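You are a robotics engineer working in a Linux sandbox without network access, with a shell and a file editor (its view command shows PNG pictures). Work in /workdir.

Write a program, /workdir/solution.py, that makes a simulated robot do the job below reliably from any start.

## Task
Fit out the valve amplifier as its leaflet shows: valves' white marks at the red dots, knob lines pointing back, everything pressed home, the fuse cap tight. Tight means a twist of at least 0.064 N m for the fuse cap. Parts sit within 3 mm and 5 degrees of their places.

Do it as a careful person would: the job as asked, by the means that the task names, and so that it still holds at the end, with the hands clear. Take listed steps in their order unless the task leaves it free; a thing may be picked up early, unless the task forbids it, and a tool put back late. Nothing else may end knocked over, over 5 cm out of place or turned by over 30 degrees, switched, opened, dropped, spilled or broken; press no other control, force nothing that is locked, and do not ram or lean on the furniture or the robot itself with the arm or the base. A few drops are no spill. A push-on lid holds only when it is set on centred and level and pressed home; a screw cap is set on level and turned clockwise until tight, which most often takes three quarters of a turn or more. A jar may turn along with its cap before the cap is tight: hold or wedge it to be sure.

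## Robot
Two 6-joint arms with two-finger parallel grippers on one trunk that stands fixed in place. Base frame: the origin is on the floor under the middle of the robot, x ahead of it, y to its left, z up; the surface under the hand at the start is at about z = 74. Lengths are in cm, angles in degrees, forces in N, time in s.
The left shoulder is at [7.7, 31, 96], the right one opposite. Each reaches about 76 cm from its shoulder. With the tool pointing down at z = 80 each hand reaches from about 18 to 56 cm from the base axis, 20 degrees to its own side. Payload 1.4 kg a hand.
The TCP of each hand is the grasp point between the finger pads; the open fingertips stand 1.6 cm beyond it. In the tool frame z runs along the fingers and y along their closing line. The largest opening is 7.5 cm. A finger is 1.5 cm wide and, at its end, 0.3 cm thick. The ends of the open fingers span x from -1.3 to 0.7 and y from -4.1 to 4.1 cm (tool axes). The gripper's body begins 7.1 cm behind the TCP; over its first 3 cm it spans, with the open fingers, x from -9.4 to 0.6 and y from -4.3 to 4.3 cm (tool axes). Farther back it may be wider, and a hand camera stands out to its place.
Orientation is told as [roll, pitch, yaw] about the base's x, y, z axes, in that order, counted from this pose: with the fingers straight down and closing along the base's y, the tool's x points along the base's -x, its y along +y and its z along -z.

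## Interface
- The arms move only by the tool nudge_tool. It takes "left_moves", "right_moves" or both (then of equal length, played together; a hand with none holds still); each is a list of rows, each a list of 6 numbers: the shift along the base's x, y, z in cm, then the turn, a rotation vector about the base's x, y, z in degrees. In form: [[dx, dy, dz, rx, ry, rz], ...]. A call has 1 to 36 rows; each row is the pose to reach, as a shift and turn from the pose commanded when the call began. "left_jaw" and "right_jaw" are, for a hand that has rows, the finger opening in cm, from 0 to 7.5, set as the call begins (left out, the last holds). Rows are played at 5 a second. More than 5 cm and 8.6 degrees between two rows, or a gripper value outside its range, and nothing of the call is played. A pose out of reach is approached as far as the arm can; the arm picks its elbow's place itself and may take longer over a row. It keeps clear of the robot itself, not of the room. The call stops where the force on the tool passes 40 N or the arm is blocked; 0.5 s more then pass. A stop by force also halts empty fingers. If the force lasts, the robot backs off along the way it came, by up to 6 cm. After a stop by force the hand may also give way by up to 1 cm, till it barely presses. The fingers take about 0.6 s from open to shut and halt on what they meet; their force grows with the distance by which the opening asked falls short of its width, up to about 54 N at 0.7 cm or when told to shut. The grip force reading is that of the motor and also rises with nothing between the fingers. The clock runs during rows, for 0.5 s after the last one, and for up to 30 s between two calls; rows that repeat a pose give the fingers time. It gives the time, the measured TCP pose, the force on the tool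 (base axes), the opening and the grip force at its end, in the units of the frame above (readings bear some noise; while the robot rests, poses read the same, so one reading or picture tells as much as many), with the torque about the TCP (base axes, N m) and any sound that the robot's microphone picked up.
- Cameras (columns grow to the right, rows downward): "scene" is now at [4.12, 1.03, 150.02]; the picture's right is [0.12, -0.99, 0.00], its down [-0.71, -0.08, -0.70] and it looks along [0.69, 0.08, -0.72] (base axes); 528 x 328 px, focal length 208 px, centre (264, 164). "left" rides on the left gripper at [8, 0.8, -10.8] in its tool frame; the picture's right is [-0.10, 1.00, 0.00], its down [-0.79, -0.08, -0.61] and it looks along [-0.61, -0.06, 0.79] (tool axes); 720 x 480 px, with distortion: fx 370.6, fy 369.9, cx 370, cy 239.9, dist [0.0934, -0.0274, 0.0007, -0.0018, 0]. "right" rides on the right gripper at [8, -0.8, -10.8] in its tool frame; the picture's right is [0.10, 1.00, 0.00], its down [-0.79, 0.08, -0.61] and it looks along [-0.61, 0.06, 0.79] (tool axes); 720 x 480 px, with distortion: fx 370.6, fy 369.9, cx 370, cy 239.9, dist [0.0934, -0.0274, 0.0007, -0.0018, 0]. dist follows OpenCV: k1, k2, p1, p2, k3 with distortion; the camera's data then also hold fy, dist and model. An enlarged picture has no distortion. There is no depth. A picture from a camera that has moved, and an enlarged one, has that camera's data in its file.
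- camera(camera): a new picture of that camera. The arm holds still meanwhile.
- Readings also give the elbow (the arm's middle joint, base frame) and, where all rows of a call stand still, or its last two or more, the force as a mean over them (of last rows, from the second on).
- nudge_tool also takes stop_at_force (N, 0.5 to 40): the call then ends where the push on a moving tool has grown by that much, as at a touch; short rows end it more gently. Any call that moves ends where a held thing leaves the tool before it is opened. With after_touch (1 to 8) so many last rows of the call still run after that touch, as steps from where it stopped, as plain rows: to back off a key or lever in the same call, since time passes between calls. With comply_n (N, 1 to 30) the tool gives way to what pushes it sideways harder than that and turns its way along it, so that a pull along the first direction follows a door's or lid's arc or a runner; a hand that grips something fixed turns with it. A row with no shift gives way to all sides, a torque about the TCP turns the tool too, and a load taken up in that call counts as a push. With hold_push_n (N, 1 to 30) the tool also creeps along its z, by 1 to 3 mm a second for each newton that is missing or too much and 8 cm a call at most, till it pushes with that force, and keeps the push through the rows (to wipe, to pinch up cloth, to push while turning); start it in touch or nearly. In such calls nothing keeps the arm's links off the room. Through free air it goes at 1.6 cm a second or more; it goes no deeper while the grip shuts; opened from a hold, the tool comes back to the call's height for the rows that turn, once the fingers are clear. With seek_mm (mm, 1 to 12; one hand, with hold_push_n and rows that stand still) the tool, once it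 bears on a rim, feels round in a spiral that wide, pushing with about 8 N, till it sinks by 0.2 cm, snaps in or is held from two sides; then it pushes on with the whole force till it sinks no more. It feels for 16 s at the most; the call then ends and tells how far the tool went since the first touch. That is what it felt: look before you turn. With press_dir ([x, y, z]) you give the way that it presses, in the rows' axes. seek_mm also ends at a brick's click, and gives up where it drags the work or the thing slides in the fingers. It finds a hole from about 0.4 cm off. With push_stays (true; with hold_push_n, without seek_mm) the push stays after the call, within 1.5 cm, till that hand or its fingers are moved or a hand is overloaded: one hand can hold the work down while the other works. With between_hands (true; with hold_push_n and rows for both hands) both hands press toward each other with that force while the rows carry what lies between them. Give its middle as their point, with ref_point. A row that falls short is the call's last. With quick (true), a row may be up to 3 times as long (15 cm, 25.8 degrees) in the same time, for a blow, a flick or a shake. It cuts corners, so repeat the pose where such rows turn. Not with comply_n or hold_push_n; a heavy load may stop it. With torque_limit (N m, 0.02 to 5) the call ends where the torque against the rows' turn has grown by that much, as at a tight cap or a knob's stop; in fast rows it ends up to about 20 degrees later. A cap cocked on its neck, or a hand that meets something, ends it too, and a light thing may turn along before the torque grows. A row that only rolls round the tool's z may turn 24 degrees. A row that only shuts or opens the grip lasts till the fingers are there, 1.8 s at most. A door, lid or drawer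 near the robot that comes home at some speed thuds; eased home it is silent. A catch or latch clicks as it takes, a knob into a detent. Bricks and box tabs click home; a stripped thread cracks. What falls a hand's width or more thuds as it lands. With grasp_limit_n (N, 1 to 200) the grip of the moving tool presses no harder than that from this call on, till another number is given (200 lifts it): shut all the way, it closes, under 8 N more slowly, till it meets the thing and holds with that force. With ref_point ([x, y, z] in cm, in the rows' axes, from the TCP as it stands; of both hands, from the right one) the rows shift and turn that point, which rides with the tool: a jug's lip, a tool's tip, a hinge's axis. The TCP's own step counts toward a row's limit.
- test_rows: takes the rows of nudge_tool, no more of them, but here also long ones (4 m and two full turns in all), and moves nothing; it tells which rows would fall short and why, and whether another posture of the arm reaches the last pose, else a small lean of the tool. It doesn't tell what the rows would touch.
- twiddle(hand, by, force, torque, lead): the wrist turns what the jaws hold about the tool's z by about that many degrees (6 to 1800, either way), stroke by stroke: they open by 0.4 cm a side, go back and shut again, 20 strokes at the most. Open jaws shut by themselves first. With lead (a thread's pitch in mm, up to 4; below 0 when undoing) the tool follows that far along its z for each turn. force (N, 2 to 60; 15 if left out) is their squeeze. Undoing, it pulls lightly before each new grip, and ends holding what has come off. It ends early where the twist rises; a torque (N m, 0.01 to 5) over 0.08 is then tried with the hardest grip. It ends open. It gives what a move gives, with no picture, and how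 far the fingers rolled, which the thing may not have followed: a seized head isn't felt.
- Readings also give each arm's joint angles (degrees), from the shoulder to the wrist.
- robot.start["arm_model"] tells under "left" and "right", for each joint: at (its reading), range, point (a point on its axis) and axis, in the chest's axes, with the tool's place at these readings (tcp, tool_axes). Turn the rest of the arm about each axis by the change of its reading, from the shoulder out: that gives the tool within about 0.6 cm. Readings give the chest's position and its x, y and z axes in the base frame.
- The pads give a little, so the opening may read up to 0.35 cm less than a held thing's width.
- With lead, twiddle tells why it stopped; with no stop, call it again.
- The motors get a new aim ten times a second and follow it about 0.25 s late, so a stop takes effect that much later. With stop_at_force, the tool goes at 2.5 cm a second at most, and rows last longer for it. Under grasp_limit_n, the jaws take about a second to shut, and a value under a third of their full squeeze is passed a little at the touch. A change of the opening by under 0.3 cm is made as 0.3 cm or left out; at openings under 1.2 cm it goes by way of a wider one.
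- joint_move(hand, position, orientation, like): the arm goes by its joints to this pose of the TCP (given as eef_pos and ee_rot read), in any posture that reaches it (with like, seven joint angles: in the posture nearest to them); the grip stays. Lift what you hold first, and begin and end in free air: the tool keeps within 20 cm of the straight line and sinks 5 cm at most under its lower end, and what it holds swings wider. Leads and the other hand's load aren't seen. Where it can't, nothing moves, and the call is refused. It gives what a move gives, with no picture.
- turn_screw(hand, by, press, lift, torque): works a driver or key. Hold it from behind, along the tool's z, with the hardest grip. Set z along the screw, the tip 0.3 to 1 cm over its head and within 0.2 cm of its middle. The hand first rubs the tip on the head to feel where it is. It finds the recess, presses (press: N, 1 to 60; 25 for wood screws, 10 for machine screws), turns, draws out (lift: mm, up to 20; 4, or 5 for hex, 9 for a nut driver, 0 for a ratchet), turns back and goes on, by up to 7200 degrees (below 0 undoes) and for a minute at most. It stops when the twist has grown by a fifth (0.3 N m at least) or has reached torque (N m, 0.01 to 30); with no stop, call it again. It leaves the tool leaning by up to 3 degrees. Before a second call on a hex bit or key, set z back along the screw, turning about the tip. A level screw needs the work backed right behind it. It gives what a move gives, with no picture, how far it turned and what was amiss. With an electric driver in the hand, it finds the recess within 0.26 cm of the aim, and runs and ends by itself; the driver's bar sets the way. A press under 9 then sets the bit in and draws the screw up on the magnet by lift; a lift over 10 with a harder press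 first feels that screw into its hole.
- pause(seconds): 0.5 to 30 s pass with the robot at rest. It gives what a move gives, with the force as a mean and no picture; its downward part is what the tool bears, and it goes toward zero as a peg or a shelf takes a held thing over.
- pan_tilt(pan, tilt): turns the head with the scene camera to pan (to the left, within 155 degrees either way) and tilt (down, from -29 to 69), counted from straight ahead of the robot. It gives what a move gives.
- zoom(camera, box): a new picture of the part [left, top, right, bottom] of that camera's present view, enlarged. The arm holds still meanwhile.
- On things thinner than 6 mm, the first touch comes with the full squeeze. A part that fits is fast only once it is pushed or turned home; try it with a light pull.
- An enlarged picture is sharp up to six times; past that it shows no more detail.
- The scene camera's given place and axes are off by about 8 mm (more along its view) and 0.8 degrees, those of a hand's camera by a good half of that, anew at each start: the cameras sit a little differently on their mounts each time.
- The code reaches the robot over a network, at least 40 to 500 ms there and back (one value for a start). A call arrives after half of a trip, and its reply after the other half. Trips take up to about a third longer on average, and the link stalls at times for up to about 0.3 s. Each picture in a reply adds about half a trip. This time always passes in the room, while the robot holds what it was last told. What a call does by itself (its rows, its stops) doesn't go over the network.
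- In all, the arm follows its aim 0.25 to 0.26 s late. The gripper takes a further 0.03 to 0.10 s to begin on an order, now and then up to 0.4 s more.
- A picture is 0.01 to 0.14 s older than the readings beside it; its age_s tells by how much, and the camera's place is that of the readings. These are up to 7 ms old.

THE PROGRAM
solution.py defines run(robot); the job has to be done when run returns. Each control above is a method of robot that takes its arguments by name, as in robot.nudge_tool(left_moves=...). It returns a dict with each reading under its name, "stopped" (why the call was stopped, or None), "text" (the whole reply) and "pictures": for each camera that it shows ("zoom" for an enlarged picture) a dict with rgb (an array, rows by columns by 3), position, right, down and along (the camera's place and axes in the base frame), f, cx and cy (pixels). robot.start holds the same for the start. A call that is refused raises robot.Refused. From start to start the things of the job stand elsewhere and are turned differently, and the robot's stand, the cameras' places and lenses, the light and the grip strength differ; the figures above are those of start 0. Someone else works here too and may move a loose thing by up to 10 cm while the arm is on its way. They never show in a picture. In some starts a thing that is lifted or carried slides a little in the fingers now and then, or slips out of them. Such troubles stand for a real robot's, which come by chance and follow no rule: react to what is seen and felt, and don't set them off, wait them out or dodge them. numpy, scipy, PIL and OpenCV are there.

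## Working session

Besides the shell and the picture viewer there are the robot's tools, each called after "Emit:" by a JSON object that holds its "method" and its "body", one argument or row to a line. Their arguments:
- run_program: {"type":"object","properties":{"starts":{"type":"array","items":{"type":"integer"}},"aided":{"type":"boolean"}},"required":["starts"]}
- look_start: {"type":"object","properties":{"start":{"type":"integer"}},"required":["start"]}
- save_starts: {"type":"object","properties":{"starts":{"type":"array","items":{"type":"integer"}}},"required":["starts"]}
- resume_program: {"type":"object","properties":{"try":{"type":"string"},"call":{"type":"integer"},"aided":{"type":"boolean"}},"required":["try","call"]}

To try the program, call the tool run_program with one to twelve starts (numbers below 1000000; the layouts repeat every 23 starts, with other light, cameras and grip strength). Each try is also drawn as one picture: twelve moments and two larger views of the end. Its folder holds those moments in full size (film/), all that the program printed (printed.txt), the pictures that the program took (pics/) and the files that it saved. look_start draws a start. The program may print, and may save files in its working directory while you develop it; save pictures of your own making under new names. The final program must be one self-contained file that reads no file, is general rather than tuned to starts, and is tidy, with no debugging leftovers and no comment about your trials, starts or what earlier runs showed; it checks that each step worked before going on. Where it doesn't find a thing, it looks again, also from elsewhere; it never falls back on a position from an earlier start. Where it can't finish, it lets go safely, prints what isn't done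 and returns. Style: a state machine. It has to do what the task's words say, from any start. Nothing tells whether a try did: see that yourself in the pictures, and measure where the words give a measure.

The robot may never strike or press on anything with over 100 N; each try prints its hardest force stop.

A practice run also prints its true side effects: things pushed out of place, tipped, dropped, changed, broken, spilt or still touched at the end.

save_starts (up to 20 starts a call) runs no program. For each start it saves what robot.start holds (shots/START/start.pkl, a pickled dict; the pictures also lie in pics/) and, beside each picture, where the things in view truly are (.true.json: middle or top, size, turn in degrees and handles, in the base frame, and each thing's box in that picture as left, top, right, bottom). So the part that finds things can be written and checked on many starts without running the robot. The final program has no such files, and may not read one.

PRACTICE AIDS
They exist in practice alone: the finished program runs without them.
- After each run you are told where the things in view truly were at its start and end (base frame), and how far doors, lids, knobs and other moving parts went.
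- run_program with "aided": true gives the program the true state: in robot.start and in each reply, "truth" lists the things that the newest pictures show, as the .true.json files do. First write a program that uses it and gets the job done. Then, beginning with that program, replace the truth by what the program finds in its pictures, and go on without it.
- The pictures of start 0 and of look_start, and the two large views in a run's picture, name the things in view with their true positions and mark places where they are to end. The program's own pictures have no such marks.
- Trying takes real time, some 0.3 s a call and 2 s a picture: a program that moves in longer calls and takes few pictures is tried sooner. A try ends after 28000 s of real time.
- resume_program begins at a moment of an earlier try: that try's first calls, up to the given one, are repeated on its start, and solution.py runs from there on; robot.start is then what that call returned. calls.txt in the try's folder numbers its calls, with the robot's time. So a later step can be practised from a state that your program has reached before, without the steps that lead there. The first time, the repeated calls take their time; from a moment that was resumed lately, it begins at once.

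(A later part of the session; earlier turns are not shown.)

```bash
cd /workdir && cat src/plan.py src/see.py
```

```text
# ---------------------------------------------------------------- planning

SLACK = 1.4      # cm by which the jaws are opened wider than the part that they go for
SHALLOW = 0.6    # cm by which the fingers reach less far down a part that is only moved aside
APRON = Box((-30, -20, 0), (-13, 21, 0))    # where parts may be put aside, in front of the amplifier

# How a part is held and where it goes: onto its seat or, with a spot, to that pose on the table.
Plan = collections.namedtuple("Plan", "cost arm lean pick_heading seat_heading spot", defaults=[None])


class Room:
    """What stands on the table, as far as it has been found."""

    def __init__(self):
        self.parts = parts_in_order()
        self.amplifier = Amplifier([part for part in self.parts if isinstance(part, Valve)])
        self.blocks = [Block("valve block", 12.5, 12.5, 2.0, list(itertools.product((-3.6, 3.6), repeat=2))),
                       Block("fuse block", 3.6, 5.0, 1.6, [(0.0, 0.0)])]
        for part in self.parts:
            part.holder = {Valve: self.blocks[0], Fuse: self.blocks[1]}.get(type(part))

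    def riders(self, thing):
        """The parts that stand in a block, or that are fitted to the amplifier."""
        return [part for part in self.parts if part.holder is thing]

    def standing(self):
        """The things that stand on the table itself and matter to what is left to do."""
        return self.blocks + self.riders(None)

    def missing(self):
        return [thing for thing in self.standing() if thing.place is None]

    def forget(self, thing):
        """Have a thing looked for anew; for a part that stands in a block, that block."""
        thing = thing.holder or thing
        thing.likeness = 0.0
        thing.former = thing.former if thing.place is None else thing.place[:3, 3]
        for each in [thing] + self.riders(thing):
            each.place, each.turn_seen = None, False
        if thing in self.blocks:
            thing.clear()

    def furniture(self, without=None):
        """The amplifier's and the blocks' solids."""
        found = [(block.body, block.place) for block in self.blocks if block is not without and block.place is not None]
        if without is not self.amplifier and self.amplifier.place is not None:
            found += [(shape, self.amplifier.place @ at) for shape, at in FITTINGS + CHASSIS]
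        return found

    def loose(self, without=None):
        parts = [(part.body, part.place) for part in self.parts if part is not without and part.place is not None]
        return parts + [solid for block in self.blocks for solid in block.stand_ins]

    def solids(self, without=None):
        walls = [(wall, self.amplifier.place) for wall in WALLS if self.amplifier.place is not None]
        return self.furniture(without) + self.loose(without) + walls

    def has_room_for(self, thing, place):
        """Whether a thing could stand there, clear of the amplifier and the blocks."""
        return all(shape.distance(apply(inverse(at), place[:3, 3] + UP)) > thing.body.high[0] - 0.6
                   for shape, at in self.furniture(without=thing))

    def screens(self, thing, place=None):
        """What may hide a thing, each with the margin by which it does. No other part shares its place."""
        loose = [(shape, at, 0.08) for shape, at in self.loose(thing)
                 if place is None or np.linalg.norm((at - place)[:3, 3]) > 1.0]
        return [(*solid, -0.06) for solid in self.furniture(thing)] + loose + [(ROBOT_PLATE, np.eye(4), 0.3)]

    def seat(self, part):
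        return self.amplifier.place @ part.seat

    def place_amplifier(self, place):
        self.amplifier.place = place
        for part in self.riders(self.amplifier):
            part.place = self.seat(part)


def own_clearance(arm, q, skin):
    """Gap between the hand and the robot's own body, by which the robot judges its commands."""
    points = apply(arm.kinematics.frames(q)[2], skin)
    return min(ROBOT_PLATE.distance(points).min(), SHOULDER.distance(points - arm.kinematics.foot).min()) - 0.2


def clearance(arm, q, skin, solids):
    """Least gap round the hand in a posture; the fingertips may come closer than the rest."""
    points = apply(arm.belief.tool(q), skin)
    allowance = np.interp(skin[:, 2], (0.0, 1.6), (0.0, 0.6))
    gap = min((points[:, 2] - TABLE + 1.5 * allowance).min(), own_clearance(arm, q, skin))
    for shape, place in solids:
        local = apply(inverse(place), points)
        if (np.maximum(local.min(axis=0) - shape.high, shape.low - local.max(axis=0)) < gap).all():
            gap = min(gap, (shape.distance(local) + allowance).min())
    return gap


def strain(arm, q):
    """How awkward a posture is for the arm: 0 when easy, infinite when it cannot be taken."""
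    if q is None:
        return math.inf
    limits = arm.kinematics.limits
    spare = min((q - limits[:, 0]).min(), (limits[:, 1] - q).min(), q[2] - arm.kinematics.crank - 22)
    return math.inf if spare < 4 else 12 / spare + (abs(q[4] - 90) / 50) ** 2


def awkwardness(arm, tool, skin, solids, close, clear):
    """Cost of working at a pose, which is left by the shifts close, past things, and clear, in the open."""
    cost, gap = 0.0, math.inf
    for k, shift in enumerate([0, *close, *clear]):
        q = arm.belief.joints_for(shifted(tool, shift))
        cost = max(cost, strain(arm, q))
        if cost < math.inf and k <= len(close):
            gap = min(gap, clearance(arm, q, skin, solids))
        if cost == math.inf or gap < 0.1:
            return math.inf
    return cost + 3 * max(0.0, 1.3 - gap) ** 2 / gap ** 0.5


def cheapest(plans):
    possible = [plan for plan in plans if plan is not None and plan.cost < math.inf]
    return min(possible, key=lambda plan: plan.cost, default=None)


class Planner:
    """Finds the arm and the hold that take a part from where it stands to its seat."""

    def __init__(self, room, arms, part):
        self.room, self.arms, self.part = room, arms, part
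        self.solids, self.wide = room.solids(without=part), Gripper(part.width + SLACK).skin()
        self.snug = Gripper(part.width + 0.7).skin()
        self.seatings = [Plan(self.seating(arm, lean, turn), arm, lean, turn, turn)
                         for arm, lean, turn in itertools.product(arms, part.leans, part.turns)]
        self.seatings.sort(key=lambda plan: plan.cost)

    def best(self):
        direct = self.direct()
        if self.part.holder is not None or direct is not None and direct.cost < 5:
            return direct
        return cheapest([direct, self.by_way_of_spot()])

    def seating(self, arm, lean, turn):
        """Cost of a hold at the seat. To press, the command has to lead far beyond where the hand stays."""
        part = self.part
        tool = self.room.seat(part) @ part.hold(turn, lean)
        cost = awkwardness(arm, tool, self.snug, self.solids, [2.5 * UP], [(part.gates[0] + 4) * UP])
        if cost < math.inf and part.fastening in ("press", "slide"):
            q = arm.belief.joints_for(tool)
            for force in (15.0, 28.0):
                led = q + arm.wind_up(q, force, inverse(part.hold(turn, lean))[:3, 3])
                cost += 4 * max(0.0, 0.6 - own_clearance(arm, led, self.snug)) + 10 * (not arm.allows(led))
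        return cost + (turn / 70) ** 2 + ((lean - 25) / 20) ** 2

    def picking(self, arm, tool):
        back = -tool[:3, 2]
        return awkwardness(arm, tool, self.wide, self.solids, (3 * UP, 3 * back, 7 * back), (8 * UP, 11 * back))

    def direct(self):
        """A round part may be taken from any side; one with a stripe only from the side that its seat asks for."""
        part, best, tried = self.part, None, set()
        for plan in self.seatings:
            if plan.cost >= (best.cost if best else math.inf):
                break
            if part.badge or (plan.arm, plan.lean) not in tried:
                tried.add((plan.arm, plan.lean))
                for heading in [plan.seat_heading] if part.badge else range(-180, 180, 15):
                    cost = plan.cost + self.picking(plan.arm, part.place @ part.hold(heading, plan.lean))
                    best = cheapest([best, plan._replace(cost=cost, pick_heading=heading)])
        return best

    def by_way_of_spot(self):
        """Take the part by its top however that can be done, and stand it where it can be taken for its seat."""
        part, seating = self.part, cheapest(self.seatings)

        def by_top(arm, lean, heading, place):
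            tool = place @ part.hold(heading, lean, SHALLOW)
            cost = awkwardness(arm, tool, self.wide, self.solids, [-k * tool[:3, 2] for k in (2, 4, 7)], ())
            return Plan(cost + (lean / 50) ** 2, arm, lean, heading, heading, place)

        first = cheapest(by_top(arm, lean, heading, part.place) for arm in self.arms
                         for lean in range(-50, 71, 5) for heading in range(-180, 180, 10))
        if first is None or seating is None:
            return None
        first = cheapest(by_top(first.arm, first.lean + lean, first.pick_heading + turn, part.place)
                         for lean in (-2.5, 0, 2.5) for turn in (-6, -3, 0, 3, 6))
        points = [point for point in apply(self.room.amplifier.place, APRON.grid(4.0, 0.0))
                  if all(shape.distance(apply(inverse(at), point + UP)) > 6 for shape, at in self.solids)]
        plans = []
        for point, yaw in itertools.product(points, range(0, 360, 20)):
            plan = by_top(first.arm, first.lean, first.pick_heading, pose(point, rot_z(yaw)))
            if plan.cost < 3:
                again = self.picking(seating.arm, plan.spot @ part.hold(seating.seat_heading, seating.lean))
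                plans.append(plan._replace(cost=first.cost + plan.cost + again + seating.cost))
        return cheapest(plans)


def plan_sweep(room, arm, part, plan):
    """The range of headings through which the hand can turn the part on its seat."""
    solids, skin = room.solids(without=part), Gripper(part.width + 1.0).skin()

    def limit(step):
        heading = plan.seat_heading
        while abs(heading - plan.seat_heading) < 60:
            q = arm.belief.joints_for(room.seat(part) @ part.hold(heading + step, plan.lean))
            if strain(arm, q) > 3 or clearance(arm, q, skin, solids) < 0.9:
                break
            heading += step
        return heading

    return limit(-5), limit(5)


def plan_view(room, arms, point, distance, turn, lean_wanted, worth=None):
    """An arm and a pose from which its camera sees the point in the free half of its picture.

    If some places of the eye are worth more than others, worth tells by how much."""
    solids, skin, options = room.solids(), Gripper(7.5).skin(), []
    facing = bearing(room.amplifier.place[:3, 0]) + turn
    leans = range(lean_wanted - 40, lean_wanted + 31, 10)
    for arm, heading, lean, farther in itertools.product(arms, range(-180, 180, 15), leans, (0, 5, 10)):
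        R = hand_rotation(facing + heading, lean)
        eye = point - (distance + farther) * R @ arm.mount[:3, :3] @ unit(vec(0, -0.3, 1))
        tool = pose(eye - R @ arm.mount[:3, 3], R)
        q = arm.belief.joints_for(tool)
        cost = strain(arm, q) + (heading / 45) ** 2 + ((lean - lean_wanted) / 18) ** 2 + farther / 3
        if cost < math.inf:
            options.append((cost - (worth(eye) if worth else 0), len(options), arm, q, tool, eye))
    for _, _, arm, q, tool, eye in sorted(options):
        screened = hidden(point[None], eye, [(ROBOT_PLATE, np.eye(4), 1.0)])[0]
        if not screened and clearance(arm, q, skin, solids) > 2.5:
            return arm, tool
    return None, None


def plan_route(arm, goal, skin, solids):
    """Postures that lead the hand to the goal with room to spare: straight there, or up and over."""
    first, last = arm.joints, arm.belief.joints_for(goal)
    if last is None:
        return None
    ends = [(arm.belief.tool(q)[:3, 3], clearance(arm, q, skin, solids)) for q in (first, last)]
    least = min(0.3, ends[0][1] - 0.2, ends[1][1] - 0.2)

    def shortfall(start, end):
        worst = 0.0
        for share in np.linspace(0, 1, 3 + int(np.abs(end - start).max() / 2.5))[1:]:
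            q = start + share * (end - start)
            here, gap = arm.belief.tool(q)[:3, 3], clearance(arm, q, skin, solids)
            if gap < least:
                return math.inf
            wanted = min(3.0, *(min(room - 0.15, 1.0) + 0.15 * np.linalg.norm(here - at) for at, room in ends))
            worst = max(worst, wanted - gap)
        return worst

    def exits(q):
        """Ways from a posture up into the open, each with its length."""
        T, found = arm.belief.tool(q), [(0.0, [q])]
        inward = unit((arm.kinematics.foot - T[:3, 3]) * (1, 1, 0))
        for top, back in itertools.product((89, 95, 101, 107), (0, 6, 13, -7)):
            rise = top - T[2, 3]
            way = [arm.belief.joints_for(shifted(T, UP * rise * share + inward * back * share ** 2))
                   for share in (0.33, 0.67, 1.0)]
            if rise > 0 and all(step is not None and arm.allows(step) for step in way):
                found.append((rise + abs(back), [q] + way))
        return found

    known, best = {}, (math.inf, None)

    def leg(way):
        if id(way) not in known:
            known[id(way)] = max((shortfall(a, b) for a, b in zip(way, way[1:])), default=0.0)
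        return known[id(way)]

    options = [(a + b, out, back) for (a, out), (b, back) in itertools.product(exits(first), exits(last))]
    for _, out, back in sorted(options, key=lambda option: option[0]):
        worst = max(leg(out), leg(back))
        if worst < best[0]:
            worst = max(worst, shortfall(out[-1], back[-1]))
        if worst < best[0]:
            best = worst, out[1:] + back[::-1]
        if worst <= 0:
            break
    return best[1]
# ------------------------------------------------------ measuring from near by

GOOD = 0.5    # share of its marks that a model has to meet


def calibrate_mount(arm, view):
    """Find where the hand camera truly sits from the open fingers in its picture."""
    T, marks = inverse(arm.mount), finger_marks(arm.opening)
    depths = [shifted(T, (0, 0, d)) for d in np.arange(-1.6, 1.7, 0.2)]
    starts = search(view, marks, T, disc(1.6, 0.08, arm.mount[:3, 0], arm.mount[:3, 1]), depths, 0.08, 3)
    spread = variances(1, 1, 1, 0.4, 0.4, 0.4)
    best = max((refine(view, lambda _: marks, start, start, spread, (0.2, 0.12, 0.08, 0.05, 0.05)) for start in starts),
               key=lambda fit: fit.support)
    if best.support > 0.75:
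        arm.mount = inverse(best.T)
    return best.support > 0.75


def moved_screens(T, screens):
    return [(shape, T @ at, margin) for shape, at, margin in screens]


class Subject:
    """A thing in a camera's view, with all that may hide it. Its poses are given in the camera's frame.

    A round thing may prove to be turned about its axis; that spin is kept apart from the fitted pose."""

    def __init__(self, thing, expected, viewer, room):
        self.thing, self.expected, self.spin, self.turn_seen = thing, expected, np.eye(4), False
        place = viewer.camera @ expected
        self.fixed = moved_screens(inverse(place), room.screens(thing, place))
        self.hand = viewer.hand(0.07 if thing in room.parts else 0.15)

    def screens(self, T):
        return moved_screens(inverse(self.spin), self.fixed + moved_screens(inverse(T), self.hand))

    def marks(self, T):
        return self.thing.marks(inverse(T @ self.spin)[:3, 3], self.screens(T)).moved(self.spin)

    def fit(self, view, spread, draws=0):
        """Fit from the expected pose; where that is poor, search round it, and then round poses drawn by chance."""
        expected = self.expected
        fits = [refine(view, self.marks, expected, expected, spread, (0.3, 0.2, 0.12, 0.07, 0.05))]
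        for step in [np.zeros(6), *np.random.default_rng(0).multivariate_normal(np.zeros(6), 2 * spread, draws)]:
            if max(fit.support for fit in fits) < 0.75:
                fits += self.fits_round(view, nudged(expected, step), spread)
        return self.spun(view, max(fits, key=lambda fit: fit.merit), spread)

    def fits_round(self, view, middle, spread):
        """The best few fits as far round a pose as it is in doubt."""
        doubt = math.sqrt(np.linalg.eigvalsh(spread[:3, :3])[-1])
        grain = float(np.clip(doubt / 3, 0.06, 0.2))
        heights = math.sqrt(spread[2, 2]) * (np.linspace(-1.5, 1.5, 5) if doubt > 0.4 else vec(-1.5, 0, 1.5))
        turns = math.sqrt(spread[5, 5]) * np.linspace(-2, 2, 7) if self.thing.angular else (0,)
        variants = [middle @ pose((0, 0, z), rot_z(turn)) for turn in turns for z in heights]
        reaches = [reach for reach in (0.5, 0.4, 0.3, 0.2, 0.12, 0.07, 0.05) if reach <= 2.5 * grain + 0.06]
        starts = search(view, self.marks(middle), middle, disc(min(3 * doubt + 0.4, 4.5), grain), variants, grain, 3)
        return [refine(view, self.marks, start, self.expected, spread, reaches) for start in starts]

    def spun(self, view, fit, spread):
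        """The fit once more, if the thing's stripe lies elsewhere than the fit has it."""
        if self.thing.badge is None or fit.support < GOOD:
            return fit
        turn = self.thing.badge.turn(view, fit.T, [(self.thing.opaque, np.eye(4), -0.04)] + self.screens(fit.T))
        self.turn_seen = turn is not None and self.thing.match(view, fit.T, self.screens(fit.T)) > 0
        if turn is None or abs(turn) < 3:
            return fit
        drift = own_step(fit.T, self.expected)[5]
        self.spin = pose(rotation=rot_z(turn + drift))
        return refine(view, self.marks, fit.T @ pose(rotation=rot_z(-drift)), self.expected, spread, (0.07, 0.05))


def in_sight(viewer, thing, room):
    """Whether the camera should see enough of a standing thing from where it is."""
    T = inverse(viewer.camera) @ thing.place
    return len(visible_marks(viewer.lens, T, Subject(thing, T, viewer, room).marks(T))) >= thing.enough


def sight(arm, view, thing, room, draws=0):
    """Find a standing thing in the hand camera's picture; correct the belief about hand and thing by it."""
    expected, slopes = arm.belief.expect(arm.joints, arm.mount, thing)
    spread = slopes @ arm.belief.covariance @ slopes.T
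    if thing is room.amplifier:
        spread += variances(0.02, 0.02, 0.02, 0.05, 0.05, 0.05)
    else:
        ray = np.r_[0.008 * inverse(expected)[:3, 3], 0, 0, 0]
        spread += variances(0.03, 0.03, 0.03, 1.5, 1.5, 1.0) + np.outer(ray, ray)
    subject = Subject(thing, expected, arm, room)
    fit = subject.fit(view, spread, draws)
    if fit.support > GOOD:
        arm.belief.learn(slopes, spread, own_step(fit.T, expected), fit.covariance)
        thing.place, thing.turn_seen = thing.place @ subject.spin, thing.turn_seen or subject.turn_seen
    return fit


def sight_seated(arm, view, part, room):
    """Find a part on its seat: the fit, and its shift and turn from there."""
    expected = inverse(arm.camera) @ room.seat(part)
    subject = Subject(part, expected, arm, room)
    fit = subject.fit(view, variances(0.05, 0.05, 0.3, 0.5, 0.5, 4.0))
    return fit, own_step(fit.T @ subject.spin, expected)


def spread_in_hand(held, pivot, sigmas):
    """Covariance, in a held part's axes, of shifts and of turns about a pivot given in the tool's axes."""
    R, slopes = held[:3, :3], np.eye(6)
    slopes[:3, 3:] = np.radians(np.cross(np.eye(3), held[:3, 3] - pivot)).T
    slopes = np.vstack([R.T @ slopes[:3], R.T @ slopes[3:]]) * sigmas
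    return slopes @ slopes.T


def sight_bent(arm, view, room, force):
    """Find the amplifier while a push bends the arm, which teaches nothing about the arm at rest."""
    expected = inverse(arm.camera) @ room.amplifier.place
    spread = spread_in_hand(arm.mount @ expected, np.zeros(3), (1 + force / 5) * vec(0.12, 0.12, 0.12, 0.4, 0.4, 0.4))
    return Subject(room.amplifier, expected, arm, room).fit(view, spread)


def held_spread(held, part):
    return spread_in_hand(held, vec(*part.pad), vec(0.25, 0.08, 0.25, 1.5, 2.5, 1.5))


def sight_slid(arm, view, part, room):
    """Where the held part seems to have slid or swung to, between the fingers or onto its seat; None if nowhere."""
    expected, gripped = inverse(arm.mount) @ arm.held, apply(inverse(arm.held), part.pad)[2]
    subject, across = Subject(part, expected, arm, room), inverse(arm.held)[:3, 1]
    ahead = unit(np.cross(across, UP))
    turns = [pose(rotation=rot(roll * ahead + swing * across))
             for roll in range(-12, 13, 2) for swing in range(-24, 25, 6)]

    def fitted(start):
        return refine(view, subject.marks, start, start, held_spread(arm.mount @ start, part), (0.2, 0.12, 0.07, 0.05))

    fits, seated = [fitted(expected)], inverse(arm.camera) @ room.seat(part)
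    x, y, z = own_step(expected, seated)[:3]
    if fits[0].support < 0.8 and z < 0 and math.hypot(x, y) < 3:
        fits.append(Subject(part, seated, arm, room).fit(view, variances(0.15, 0.15, 0.4, 2.0, 2.0, 1.0)))
    for slide in np.arange(-3.0, 1.3, 0.6):
        if fits[0].support < 0.8 and 0.5 < gripped - slide < part.body.top + 1.2:
            slid, pivot = expected @ pose((0, 0, slide)), pose((0, 0, min(gripped - slide, part.shoulder)))
            variants = [slid @ pivot @ turn @ inverse(pivot) for turn in turns]
            fits += map(fitted, search(view, subject.marks(slid), slid, disc(0.45, 0.1, UP, ahead), variants, 0.1, 2))
    enough = max(50, 0.55 * fits[0].count)
    fit = max(fits, key=lambda fit: fit.support * min(1.0, fit.count / enough) + 0.08 * (fit is fits[0]))
    return arm.mount @ fit.T if fit is not fits[0] and fit.support > 0.65 else None


def sight_held(arm, held, part, room):
    """Measure in an enlarged picture how the part sits between the fingers, from a guess: its support and its pose."""
    view = arm.close_up(apply(arm.tool @ held, [(0, 0, -part.hangs), (0, 0, min(part.body.top, 3.2))]), 1.5)
    expected, spread = inverse(arm.mount) @ held, held_spread(held, part)
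    subject = Subject(part, expected, arm, room)
    fit = subject.fit(view, spread)
    if fit.support > GOOD:
        T = refine(view, subject.marks, fit.T, expected, spread, (0.04, 0.025, 0.025)).T @ subject.spin
        held = arm.mount @ T @ pose(rotation=rot_z(part.further_turn(view, T)))
    return fit.support, held
```

```bash
cd /workdir && cat src/kin.py src/vision.py src/main.py
```

```text
import collections
import contextlib
import itertools
import math

import cv2
import numpy as np
from scipy import ndimage, special
from scipy.spatial.transform import Rotation

# ---------------------------------------------------------------- geometry

UP = np.array([0.0, 0.0, 1.0])
TOOL_DOWN = np.diag([-1.0, 1.0, -1.0])


def vec(*values):
    return np.array(values, float)


def unit(v):
    return v / np.linalg.norm(v, axis=-1, keepdims=True)


def wrap(degrees):
    return (degrees + 180.0) % 360.0 - 180.0


def rot(rotvec):
    """Rotation matrix of a rotation vector in degrees."""
    return cv2.Rodrigues(np.radians(np.asarray(rotvec, float)))[0]


def rotvec(matrix):
    return Rotation.from_matrix(matrix).as_rotvec(degrees=True)


def rot_z(degrees):
    c, s = math.cos(math.radians(degrees)), math.sin(math.radians(degrees))
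    return np.array([[c, -s, 0], [s, c, 0], [0, 0, 1.0]])


def rot_y(degrees):
    c, s = math.cos(math.radians(degrees)), math.sin(math.radians(degrees))
    return np.array([[c, 0, s], [0, 1.0, 0], [-s, 0, c]])


def rot_x(degrees):
    c, s = math.cos(math.radians(degrees)), math.sin(math.radians(degrees))
    return np.array([[1.0, 0, 0], [0, c, -s], [0, s, c]])


def pose(position=(0, 0, 0), rotation=None):
    T = np.eye(4)
    T[:3, 3] = position
    if rotation is not None:
        T[:3, :3] = rotation
    return T


def inverse(T):
    return pose(-T[:3, :3].T @ T[:3, 3], T[:3, :3].T)


def apply(T, points):
    return np.asarray(points, float) @ T[:3, :3].T + T[:3, 3]


def shifted(T, shift):
    return pose(T[:3, 3] + shift, T[:3, :3])


def difference(goal, start):
    """Shift and turn (base axes) that lead from one pose to another."""
    return np.r_[goal[:3, 3] - start[:3, 3], rotvec(goal[:3, :3] @ start[:3, :3].T)]


def stepped(T, step):
    return pose(T[:3, 3] + step[:3], rot(step[3:]) @ T[:3, :3])


def bearing(direction):
    return math.degrees(math.atan2(direction[1], direction[0]))


def hand_rotation(heading, lean):
    """Jaws level, the camera behind the fingers looking toward heading, fingers leaning that way."""
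    return rot_z(heading) @ rot_y(-lean) @ TOOL_DOWN


# -------------------------------------------------------------- kinematics

class Kinematics:
    """Closed-form model of one arm, with its lengths taken from the robot's arm model."""

    def __init__(self, model, chest):
        keep = [0, 1, 3, 4, 5, 6]
        point = np.array(model["point"], float)[keep] + chest
        axis = np.array(model["axis"], float)[keep]
        at = np.array(model["at"], float)[keep]
        self.limits = np.array(model["range"], float)[keep]
        self.foot = vec(point[0, 0], point[0, 1], point[1, 2])
        self.side = float(np.sign(axis[0, 2]))
        self.offset = np.linalg.norm(point[1, :2] - point[0, :2])
        self.upper = np.linalg.norm(point[2] - point[1])
        fore = point[3] - point[2]
        self.fore = np.linalg.norm(fore)
        self.crank = at[1] + at[2] - math.degrees(math.atan2(np.hypot(*fore[:2]), fore[2]))
        self.wrist = np.linalg.norm(np.cross(point[4] - point[3], axis[4]))
        centre = point[4] - axis[4] * np.dot(point[4] - point[3], axis[4])
        self.reach = np.array(model["tool_axes"], float) @ (np.array(model["tcp"]) + chest - centre)
        self.reach[1] = 0.0

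    def frames(self, q):
        """Points and axes of the six joints, and the tool's pose."""
        plane = rot_z(self.side * q[0])
        across, up = plane[:, 1], UP
        shoulder = self.foot + self.offset * plane[:, 0]
        elbow = shoulder + self.upper * (plane @ rot_y(q[1]))[:, 2]
        wrist = elbow + self.fore * (plane @ rot_y(q[1] + q[2] - self.crank))[:, 2]
        link = plane @ rot_y(q[1] + q[2] + q[3])
        centre = wrist + self.wrist * link[:, 2]
        R = link @ rot_x(self.side * (q[4] - 90.0)) @ rot_z(q[5] * self.side)
        points = np.array([self.foot, shoulder, elbow, wrist, centre, centre])
        axes = np.array([self.side * up, across, across, across, self.side * link[:, 0], self.side * R[:, 2]])
        return points, axes, pose(centre + R @ self.reach, R)

    def solve(self, T, slack=0.0):
        """Joint angles (elbow up) for a tool pose, or None where it is out of reach by more than the slack."""
        R = T[:3, :3]
        centre = T[:3, 3] - R @ self.reach - self.foot
        heading = bearing(centre)
        local = rot_z(-heading) @ R
        swing = -math.degrees(math.asin(np.clip(local[1, 2], -1, 1)))
        pitch = math.degrees(math.atan2(local[0, 2], local[2, 2])) % 360.0
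        last = (rot_y(pitch) @ rot_x(swing)).T @ local
        roll = math.degrees(math.atan2(last[1, 0], last[0, 0]))
        out = math.hypot(centre[0], centre[1]) - self.offset - self.wrist * math.sin(math.radians(pitch))
        high = centre[2] - self.wrist * math.cos(math.radians(pitch))
        span = math.hypot(out, high)
        cosine = (span ** 2 - self.upper ** 2 - self.fore ** 2) / (2 * self.upper * self.fore)
        if abs(cosine) > 1 + slack:
            return None
        cosine = min(max(cosine, -1.0), 1.0)
        bend = math.acos(cosine)
        lift = math.degrees(math.atan2(out, high) - math.atan2(self.fore * math.sin(bend),
                                                               self.upper + self.fore * cosine))
        elbow = math.degrees(bend) + self.crank
        return vec(self.side * heading, lift, elbow, pitch - lift - elbow, 90 + self.side * swing,
                   self.side * roll)
# ------------------------------------------------------------------ solids

class Solid:
    """A shape between the corners low and high, which tells how far points lie outside it."""
    low = high = None

    def corners(self):
        return np.array(list(itertools.product(*zip(self.low, self.high))))


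class Lathe(Solid):
    """A solid of revolution about z, given by (radius, height) corners from the bottom up."""

    def __init__(self, profile):
        self.r, self.z = np.array(profile, float).T
        self.radius, self.bottom, self.top = self.r.max(), self.z[0], self.z[-1]
        self.low, self.high = vec(-self.radius, -self.radius, self.bottom), vec(self.radius, self.radius, self.top)

    def radius_at(self, z):
        return np.interp(z, self.z + np.arange(len(self.z)) * 1e-6, self.r)

    def distance(self, points):
        out = np.hypot(points[..., 0], points[..., 1]) - self.radius_at(points[..., 2])
        beyond = np.maximum(self.bottom - points[..., 2], points[..., 2] - self.top)
        return np.where((out > 0) & (beyond > 0), np.hypot(out, beyond), np.maximum(out, beyond))


class Box(Solid):
    def __init__(self, low, high):
        self.low, self.high = vec(*low), vec(*high)
        self.middle, self.half = (self.high + self.low) / 2, (self.high - self.low) / 2

    def distance(self, points):
        d = np.abs(points - self.middle) - self.half
        return np.linalg.norm(np.maximum(d, 0), axis=-1) + np.minimum(d.max(axis=-1), 0)

    def grid(self, step, height):
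        x, y = np.meshgrid(*(np.arange(self.low[k], self.high[k], step) for k in (0, 1)))
        return np.c_[x.ravel(), y.ravel(), np.full(x.size, height)]


class Gripper(Solid):
    """The hand in its tool frame, at a given opening."""
    Z = vec(-6.0, -5.2, -4.6, -3.6, -2.8, -1.6, -0.5, 1.6)
    BACK = vec(-9.7, -9.6, -7.5, -5.6, -4.7, -3.5, -2.6, -0.8)
    THICK = vec(2.6, 2.6, 2.6, 1.9, 1.5, 1.05, 0.7, 0.3)
    FRONT = 0.55

    def __init__(self, opening):
        self.gap = opening / 2
        wide = max(4.4, self.gap + 2.6, 5.5 - self.gap)
        self.rack = Box((-9.7, -wide, -8.5), (0.7, wide, -5.8))
        self.low, self.high = self.rack.low, vec(0.7, wide, self.Z[-1])

    def distance(self, points):
        x, y, z = points[..., 0], np.abs(points[..., 1]) - self.gap, points[..., 2]
        finger = np.maximum.reduce([x - self.FRONT, 0.75 * (np.interp(z, self.Z, self.BACK) - x), -y,
                                    y - np.interp(z, self.Z, self.THICK), z - self.Z[-1], self.Z[0] - z])
        return np.minimum(finger, self.rack.distance(points))

    def skin(self):
        """Points on the hand's surface: the fingers first, then rack, motor and camera."""
        fingers = []
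        for z in np.linspace(self.Z[-1], self.Z[0], 12):
            back, thick = np.interp(z, self.Z, self.BACK), np.interp(z, self.Z, self.THICK)
            for x in np.linspace(back, self.FRONT, 2 + int((self.FRONT - back) / 1.5)):
                fingers += [(x, side * (self.gap + t), z) for side in (-1, 1) for t in (0, thick)]
        wide = self.rack.half[1]
        body = [(x, y, z) for x in np.linspace(-9.7, 0.7, 7) for y in np.linspace(-wide, wide, 7)
                for z in (-5.8, -8.5)]
        body += [(-4.4 + 3.2 * math.cos(a), 3.2 * math.sin(a), z) for z in (-11, -13, -15, -17, -19, -21)
                 for a in np.arange(0, 6.28, 0.785)]
        body += [(x, 0, -11.5) for x in (0.5, 2, 3.5, 5, 6.5)]
        body += [(8.5 + 1.7 * math.cos(a), y, -11.8 + 1.7 * math.sin(a)) for y in (-2, 0, 2)
                 for a in np.arange(0, 6.28, 1.57)]
        return np.array(fingers + body)


def hidden(points, eye, solids):
    """Which points are screened from the eye by solids, each as (shape, pose, margin)."""
    screened = np.zeros(len(points), bool)
    for shape, place, margin in solids:
        back = inverse(place)
        start = apply(back, points)
        way = apply(back, eye) - start + 1e-9
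        length = np.linalg.norm(way, axis=1)
        way /= length[:, None]
        first, last = (shape.low - margin - start) / way, (shape.high + margin - start) / way
        near = np.maximum(np.minimum(first, last).max(axis=1), 0.1)
        far = np.minimum(np.maximum(first, last).min(axis=1), length)
        hit = (near < far) & ~screened
        if hit.any():
            steps = np.linspace(near[hit], far[hit], int(np.clip((far - near)[hit].max() / 0.13, 4, 70)), axis=1)
            screened[hit] = (shape.distance(start[hit, None] + way[hit, None] * steps[..., None]) < margin).any(axis=1)
    return screened


# ---------------------------------------------------------------- pictures

class View:
    """A picture with its lens; points are given in the camera's own frame."""

    def __init__(self, picture):
        self.rgb = np.asarray(picture["rgb"], np.float32)
        self.size = vec(self.rgb.shape[1], self.rgb.shape[0])
        self.focal = vec(picture["f"], picture.get("fy") or picture["f"])
        self.centre = vec(picture["cx"], picture["cy"]) - 0.5
        self.dist = np.array(picture.get("dist") if picture.get("dist") is not None else [0] * 5, float)
        u, _, vt = np.linalg.svd(np.array([picture["right"], picture["down"], picture["along"]], float).T)
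        self.pose = pose(picture["position"], u @ vt)

    def project(self, points):
        depth = np.maximum(points[..., 2], 0.5)
        x, y = points[..., 0] / depth, points[..., 1] / depth
        if self.dist.any():
            k1, k2, p1, p2, k3 = self.dist
            r = np.minimum(x * x + y * y, 2.0)
            gain = 1 + r * (k1 + r * (k2 + r * k3))
            x, y = (x * gain + 2 * p1 * x * y + p2 * (r + 2 * x * x),
                    y * gain + 2 * p2 * x * y + p1 * (r + 2 * y * y))
        return np.stack([x, y], axis=-1) * self.focal + self.centre

    def contains(self, pixels, border=3):
        return ((pixels > border) & (pixels < self.size - 1 - border)).all(axis=-1)

    def sample(self, pixels, image=None):
        """Colours (or values of another image of this size) at the pixels."""
        image = self.rgb if image is None else image
        flat = np.asarray(pixels, np.float32).reshape(-1, 2)
        padded = np.resize(flat, (-(-len(flat) // 1024), 1024, 2))
        values = cv2.remap(image, padded, None, cv2.INTER_LINEAR, borderMode=cv2.BORDER_REPLICATE)
        return values.reshape((-1,) + image.shape[2:])[:len(flat)].reshape(pixels.shape[:-1] + image.shape[2:])


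# ------------------------------------------------- fitting models to pictures

class Marks:
    """Points of a model: on edges (with their tangents) or the middles of small dark spots."""

    def __init__(self, points=(), tangents=(), spot=0.0):
        self.points = np.array(points, float).reshape(-1, 3)
        self.tangents = np.broadcast_to(np.array(tangents, float).reshape(-1, 3), self.points.shape)
        self.spot = np.broadcast_to(np.array(spot, float), len(self.points))

    def __add__(self, other):
        return Marks(np.r_[self.points, other.points], np.r_[self.tangents, other.tangents],
                     np.r_[self.spot, other.spot])

    def __getitem__(self, keep):
        return Marks(self.points[keep], self.tangents[keep], self.spot[keep])

    def __len__(self):
        return len(self.points)

    def moved(self, T):
        return Marks(apply(T, self.points), self.tangents @ T[:3, :3].T, self.spot)


def line_marks(start, end, spacing):
    start, end = vec(*start), vec(*end)
    count = max(1, int(np.linalg.norm(end - start) / spacing))
    return Marks(start + (end - start) * (np.arange(count)[:, None] + 0.5) / count, unit(end - start))


def ring_marks(radius, height, spacing):
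    angle = np.linspace(0, 2 * np.pi, max(12, int(2 * np.pi * radius / spacing)), endpoint=False)
    c, s = np.cos(angle), np.sin(angle)
    return Marks(np.c_[radius * c, radius * s, 0 * c + height], np.c_[-s, c, 0 * c])


def flank_marks(lower, upper, eye, spacing):
    """The two outline edges of the cone between two (radius, height) corners."""
    (r1, z1), (r2, z2) = lower, upper
    cosine = (r1 + (r2 - r1) / (z2 - z1) * (eye[2] - z1)) / max(math.hypot(eye[0], eye[1]), 1e-6)
    marks = Marks()
    if abs(cosine) < 0.97:
        for side in (-1, 1):
            a = math.atan2(eye[1], eye[0]) + side * math.acos(cosine)
            c, s = math.cos(a), math.sin(a)
            marks += line_marks((r1 * c, r1 * s, z1), (r2 * c, r2 * s, z2), spacing)
    return marks


def dome_marks(radius, base, top, eye):
    """The outline of a dome, half an ellipsoid, that rises from the height base to top."""
    size, centre = vec(radius, radius, top - base), vec(0, 0, base)
    toward = (eye - centre) / size
    far = toward @ toward
    side = unit(np.cross(UP, toward))
    up, angle = unit(np.cross(toward, side)), np.linspace(0.1, np.pi - 0.1, 24)[:, None]
    points = toward / far + math.sqrt(max(1 - 1 / far, 0)) * (np.cos(angle) * side + np.sin(angle) * up)
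    return Marks(centre + size * points, unit(size * (np.cos(angle) * up - np.sin(angle) * side)))


def normals_of(view, T, marks):
    """Pixels of the marks, their normals in the picture and the pixels to a cm there."""
    inside = apply(T, marks.points)
    pixels = view.project(inside)
    along = unit(view.project(apply(T, marks.points + 0.01 * marks.tangents)) - pixels + 1e-9)
    return pixels, along[:, ::-1] * (1, -1), view.focal[0] / inside[:, 2]


def find_edges(view, T, marks, reach):
    """For each mark the nearest strong edge across it: pixel, normal and weight."""
    pixels, normals, scale = normals_of(view, T, marks)
    span = max(1.5, reach * float(np.median(scale)))
    step = max(0.5, span / 12)
    half = int(span / step) + 6
    across = np.arange(-half, half + 1) * step
    aside = np.linspace(-1, 1, 5) * float(np.clip(0.04 * np.median(scale), 1.2, 4))
    grid = (pixels[:, None, None] + normals[:, None, None] * across[:, None, None]
            + (normals[:, ::-1] * (1, -1))[:, None, None] * aside[:, None])
    profile = view.sample(grid).mean(axis=2)
    blur = max(0.9 / step, 1.0)
    slope = np.linalg.norm(ndimage.gaussian_filter1d(profile, blur, axis=1, order=1), axis=-1) * blur
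    level = ndimage.gaussian_filter1d(profile.mean(axis=-1), 2 * blur, axis=1)
    strength = slope / (0.012 * level + 0.7)
    peak = (slope >= np.roll(slope, 1, 1)) & (slope > np.roll(slope, -1, 1)) & (np.abs(across) <= span)
    merit = peak * strength / (strength + 4) * np.exp(-(across / span) ** 2)
    row, best = np.arange(len(pixels)), np.clip(merit.argmax(axis=1), 1, len(across) - 2)
    a, b, c = (slope[row, best + k] for k in (-1, 0, 1))
    offset = across[best] + step * np.clip(0.5 * (a - c) / np.minimum(a - 2 * b + c, -1e-6), -1, 1)
    weight = np.clip((strength[row, best] - 1.0) / 2.5, 0, 1) * peak[row, best]
    return pixels + normals * offset[:, None], normals, weight


def find_spots(view, T, marks, reach):
    """For each mark the middle of the nearest dark spot in its level plane: pixel and weight."""
    found, weight = np.zeros((len(marks), 2)), np.zeros(len(marks))
    for size in np.unique(marks.spot):
        which = marks.spot == size
        step = size / 3
        half = int((reach + 2.5 * size) / step)
        axis = np.arange(-half, half + 1) * step
        grid = np.stack(np.meshgrid(axis, axis, [0.0], indexing="ij"), axis=-1)[:, :, 0]
        shade = view.sample(view.project(apply(T, marks.points[which, None, None] + grid)))[..., 1]
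        wide = ndimage.gaussian_filter(shade, (0, 4.5, 4.5), mode="nearest")
        dark = 1 - ndimage.gaussian_filter(shade, (0, 2, 2), mode="nearest") / (wide + 1)
        far = np.linalg.norm(grid, axis=-1)
        peak = (dark == ndimage.maximum_filter(dark, (1, 3, 3))) & (far <= reach + step)
        merit = peak * np.clip(dark, 0, 0.1) * np.exp(-(far / (reach + step)) ** 2)
        row = np.arange(which.sum())
        i, j = np.clip(np.unravel_index(merit.reshape(len(row), -1).argmax(axis=1), far.shape), 1, 2 * half - 1)
        middle = dark[row, i, j]
        point, roundness = marks.points[which] + grid[i, j], []
        for k, (a, c) in enumerate(((dark[row, i - 1, j], dark[row, i + 1, j]),
                                    (dark[row, i, j - 1], dark[row, i, j + 1]))):
            curve = np.minimum(a - 2 * middle + c, -1e-6)
            point[:, k] += step * np.clip(0.5 * (a - c) / curve, -1, 1)
            roundness.append(-curve)
        found[which] = view.project(apply(T, point))
        weight[which] = (np.clip((middle - 0.015) / 0.03, 0, 1) * peak[row, i, j]
                         * (np.minimum(*roundness) > 0.15 * np.maximum(*roundness)))
    return found, weight


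class Fit:
    """A model's pose in the camera's frame, the share of its marks that were met, and its covariance."""

    def __init__(self, T, support, count, covariance):
        self.T, self.support, self.count, self.covariance = T, support, count, covariance
        self.merit = support * math.sqrt(count)


def variances(*sigmas):
    return np.diag(np.square(sigmas))


def nudged(T, step):
    return T @ pose(step[:3], rot(step[3:]))


def own_step(T, start):
    """The step, in the model's own axes, that leads from start to T."""
    d = inverse(start) @ T
    return np.r_[d[:3, 3], rotvec(d[:3, :3])]


def pixel_slopes(view, T, points):
    base = view.project(apply(T, points))
    return base, np.stack([(view.project(apply(nudged(T, e * 0.01), points)) - base) / 0.01 for e in np.eye(6)], -1)


def visible_marks(view, T, marks):
    inside = apply(T, marks.points)
    return marks[view.contains(view.project(inside)) & (inside[:, 2] > 2)]


def refine(view, marks_for, T, prior, spread, reaches):
    """Move the model onto the picture's edges and spots, searching ever less far."""
    stiffness = np.linalg.inv(spread)
    support, total, normal = 0.0, 0, stiffness
    for reach in reaches:
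        marks, pairs = visible_marks(view, T, marks_for(T)), []
        edges, spots = marks[marks.spot == 0], marks[marks.spot > 0]
        total = len(edges) + 4 * len(spots)
        if total < 8:
            return Fit(T, 0.0, total, spread)
        if len(edges):
            pairs.append((edges.points, *find_edges(view, T, edges, reach), 1.0))
        if len(spots):
            found, weight = find_spots(view, T, spots, reach)
            pairs += [(spots.points, found, np.tile(axis, (len(spots), 1)), weight, 2.0) for axis in np.eye(2)]
        for _ in range(3):
            normal, pull, support = stiffness.copy(), -stiffness @ own_step(T, prior), 0.0
            for points, found, across, weight, worth in pairs:
                pixels, slopes = pixel_slopes(view, T, points)
                miss = ((found - pixels) * across).sum(axis=1)
                J = np.einsum("nk,nkp->np", across, slopes)
                noise = np.maximum(0.35 * reach * view.focal[0] / apply(T, points)[:, 2], 0.6)
                agree = weight / (1 + (miss / noise) ** 2) ** 2
                w = worth * agree / noise ** 2 / 2
                normal += J.T @ (J * w[:, None])
                pull += J.T @ (w * miss)
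                support += worth * (np.minimum(2 * weight, 1) * (np.abs(miss) < 1.5 * noise)).sum()
            T = nudged(T, np.linalg.solve(normal, pull))
    return Fit(T, support / total, total, np.linalg.inv(normal))


def evidence_maps(view, blur):
    """Blurred maps of edge direction (three tensor parts) and of small dark spots."""
    smooth = cv2.GaussianBlur(view.rgb, (0, 0), max(0.8, blur / 4))
    gain = max(0.9, blur / 4) / (0.012 * smooth.mean(axis=2) + 0.7) / 8
    gx, gy = (cv2.Sobel(smooth, cv2.CV_32F, *order) * gain[..., None] for order in ((1, 0), (0, 1)))
    tensor = np.stack([(gx * gx).sum(2), (gx * gy).sum(2), (gy * gy).sum(2)], axis=-1)
    tensor /= (tensor[..., 0] + tensor[..., 2] + 9)[..., None]
    green = cv2.GaussianBlur(view.rgb[..., 1], (0, 0), 0.7)
    size = 2 * int(2.5 * blur) + 3
    ground = cv2.morphologyEx(green, cv2.MORPH_CLOSE, np.ones((size, size), np.uint8))
    dark = np.clip(4 * (1 - green / (ground + 1)) - 0.4, 0, 1) * (ground > 0.7 * np.percentile(green, 80))
    dark = cv2.dilate(dark.astype(np.float32), np.ones((int(blur) | 1,) * 2, np.uint8))
    return cv2.GaussianBlur(np.dstack([tensor, dark]).astype(np.float32), (0, 0), 0.7 * blur)


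def search(view, marks, T, shifts, variants, grain, keep):
    """The best few poses among the variants of T, each shifted by each of the shifts (model axes)."""
    marks = visible_marks(view, T, marks)
    if len(marks) < 6:
        return [T]
    marks = marks[(marks.spot > 0) | (np.arange(len(marks)) % (1 + len(marks) // 220) == 0)]
    maps = evidence_maps(view, max(1.0, grain * view.focal[0] / np.median(apply(T, marks.points)[:, 2])))
    scores = []
    for variant in variants:
        base, slopes = pixel_slopes(view, variant, marks.points)
        nx, ny = normals_of(view, variant, marks)[1].T
        pixels = base + np.einsum("nkp,sp->snk", slopes[..., :3], shifts)
        m = view.sample(pixels, maps)
        edge = m[..., 0] * (nx * nx - 0.5 * ny * ny) + 3 * m[..., 1] * nx * ny + m[..., 2] * (ny * ny - 0.5 * nx * nx)
        scores.append((np.where(marks.spot > 0, 3 * m[..., 3], edge) * view.contains(pixels)).sum(axis=1))
    scores = np.array(scores)
    best, score, chosen = scores.argmax(axis=0), scores.max(axis=0), []
    for _ in range(keep):
        k = int(score.argmax())
        chosen.append(variants[best[k]] @ pose(shifts[k]))
        score[np.linalg.norm(shifts - shifts[k], axis=1) < 3 * grain] = -np.inf
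    return chosen


def disc(radius, step, first=(1, 0, 0), second=(0, 1, 0)):
    """A grid of shifts over a disc in the plane of two directions."""
    axis = np.arange(-int(radius / step), int(radius / step) + 1) * step
    a, b = (g.ravel() for g in np.meshgrid(axis, axis))
    return (np.outer(a, first) + np.outer(b, second))[np.hypot(a, b) <= radius]
def run(robot):
    Job(robot).run()
```

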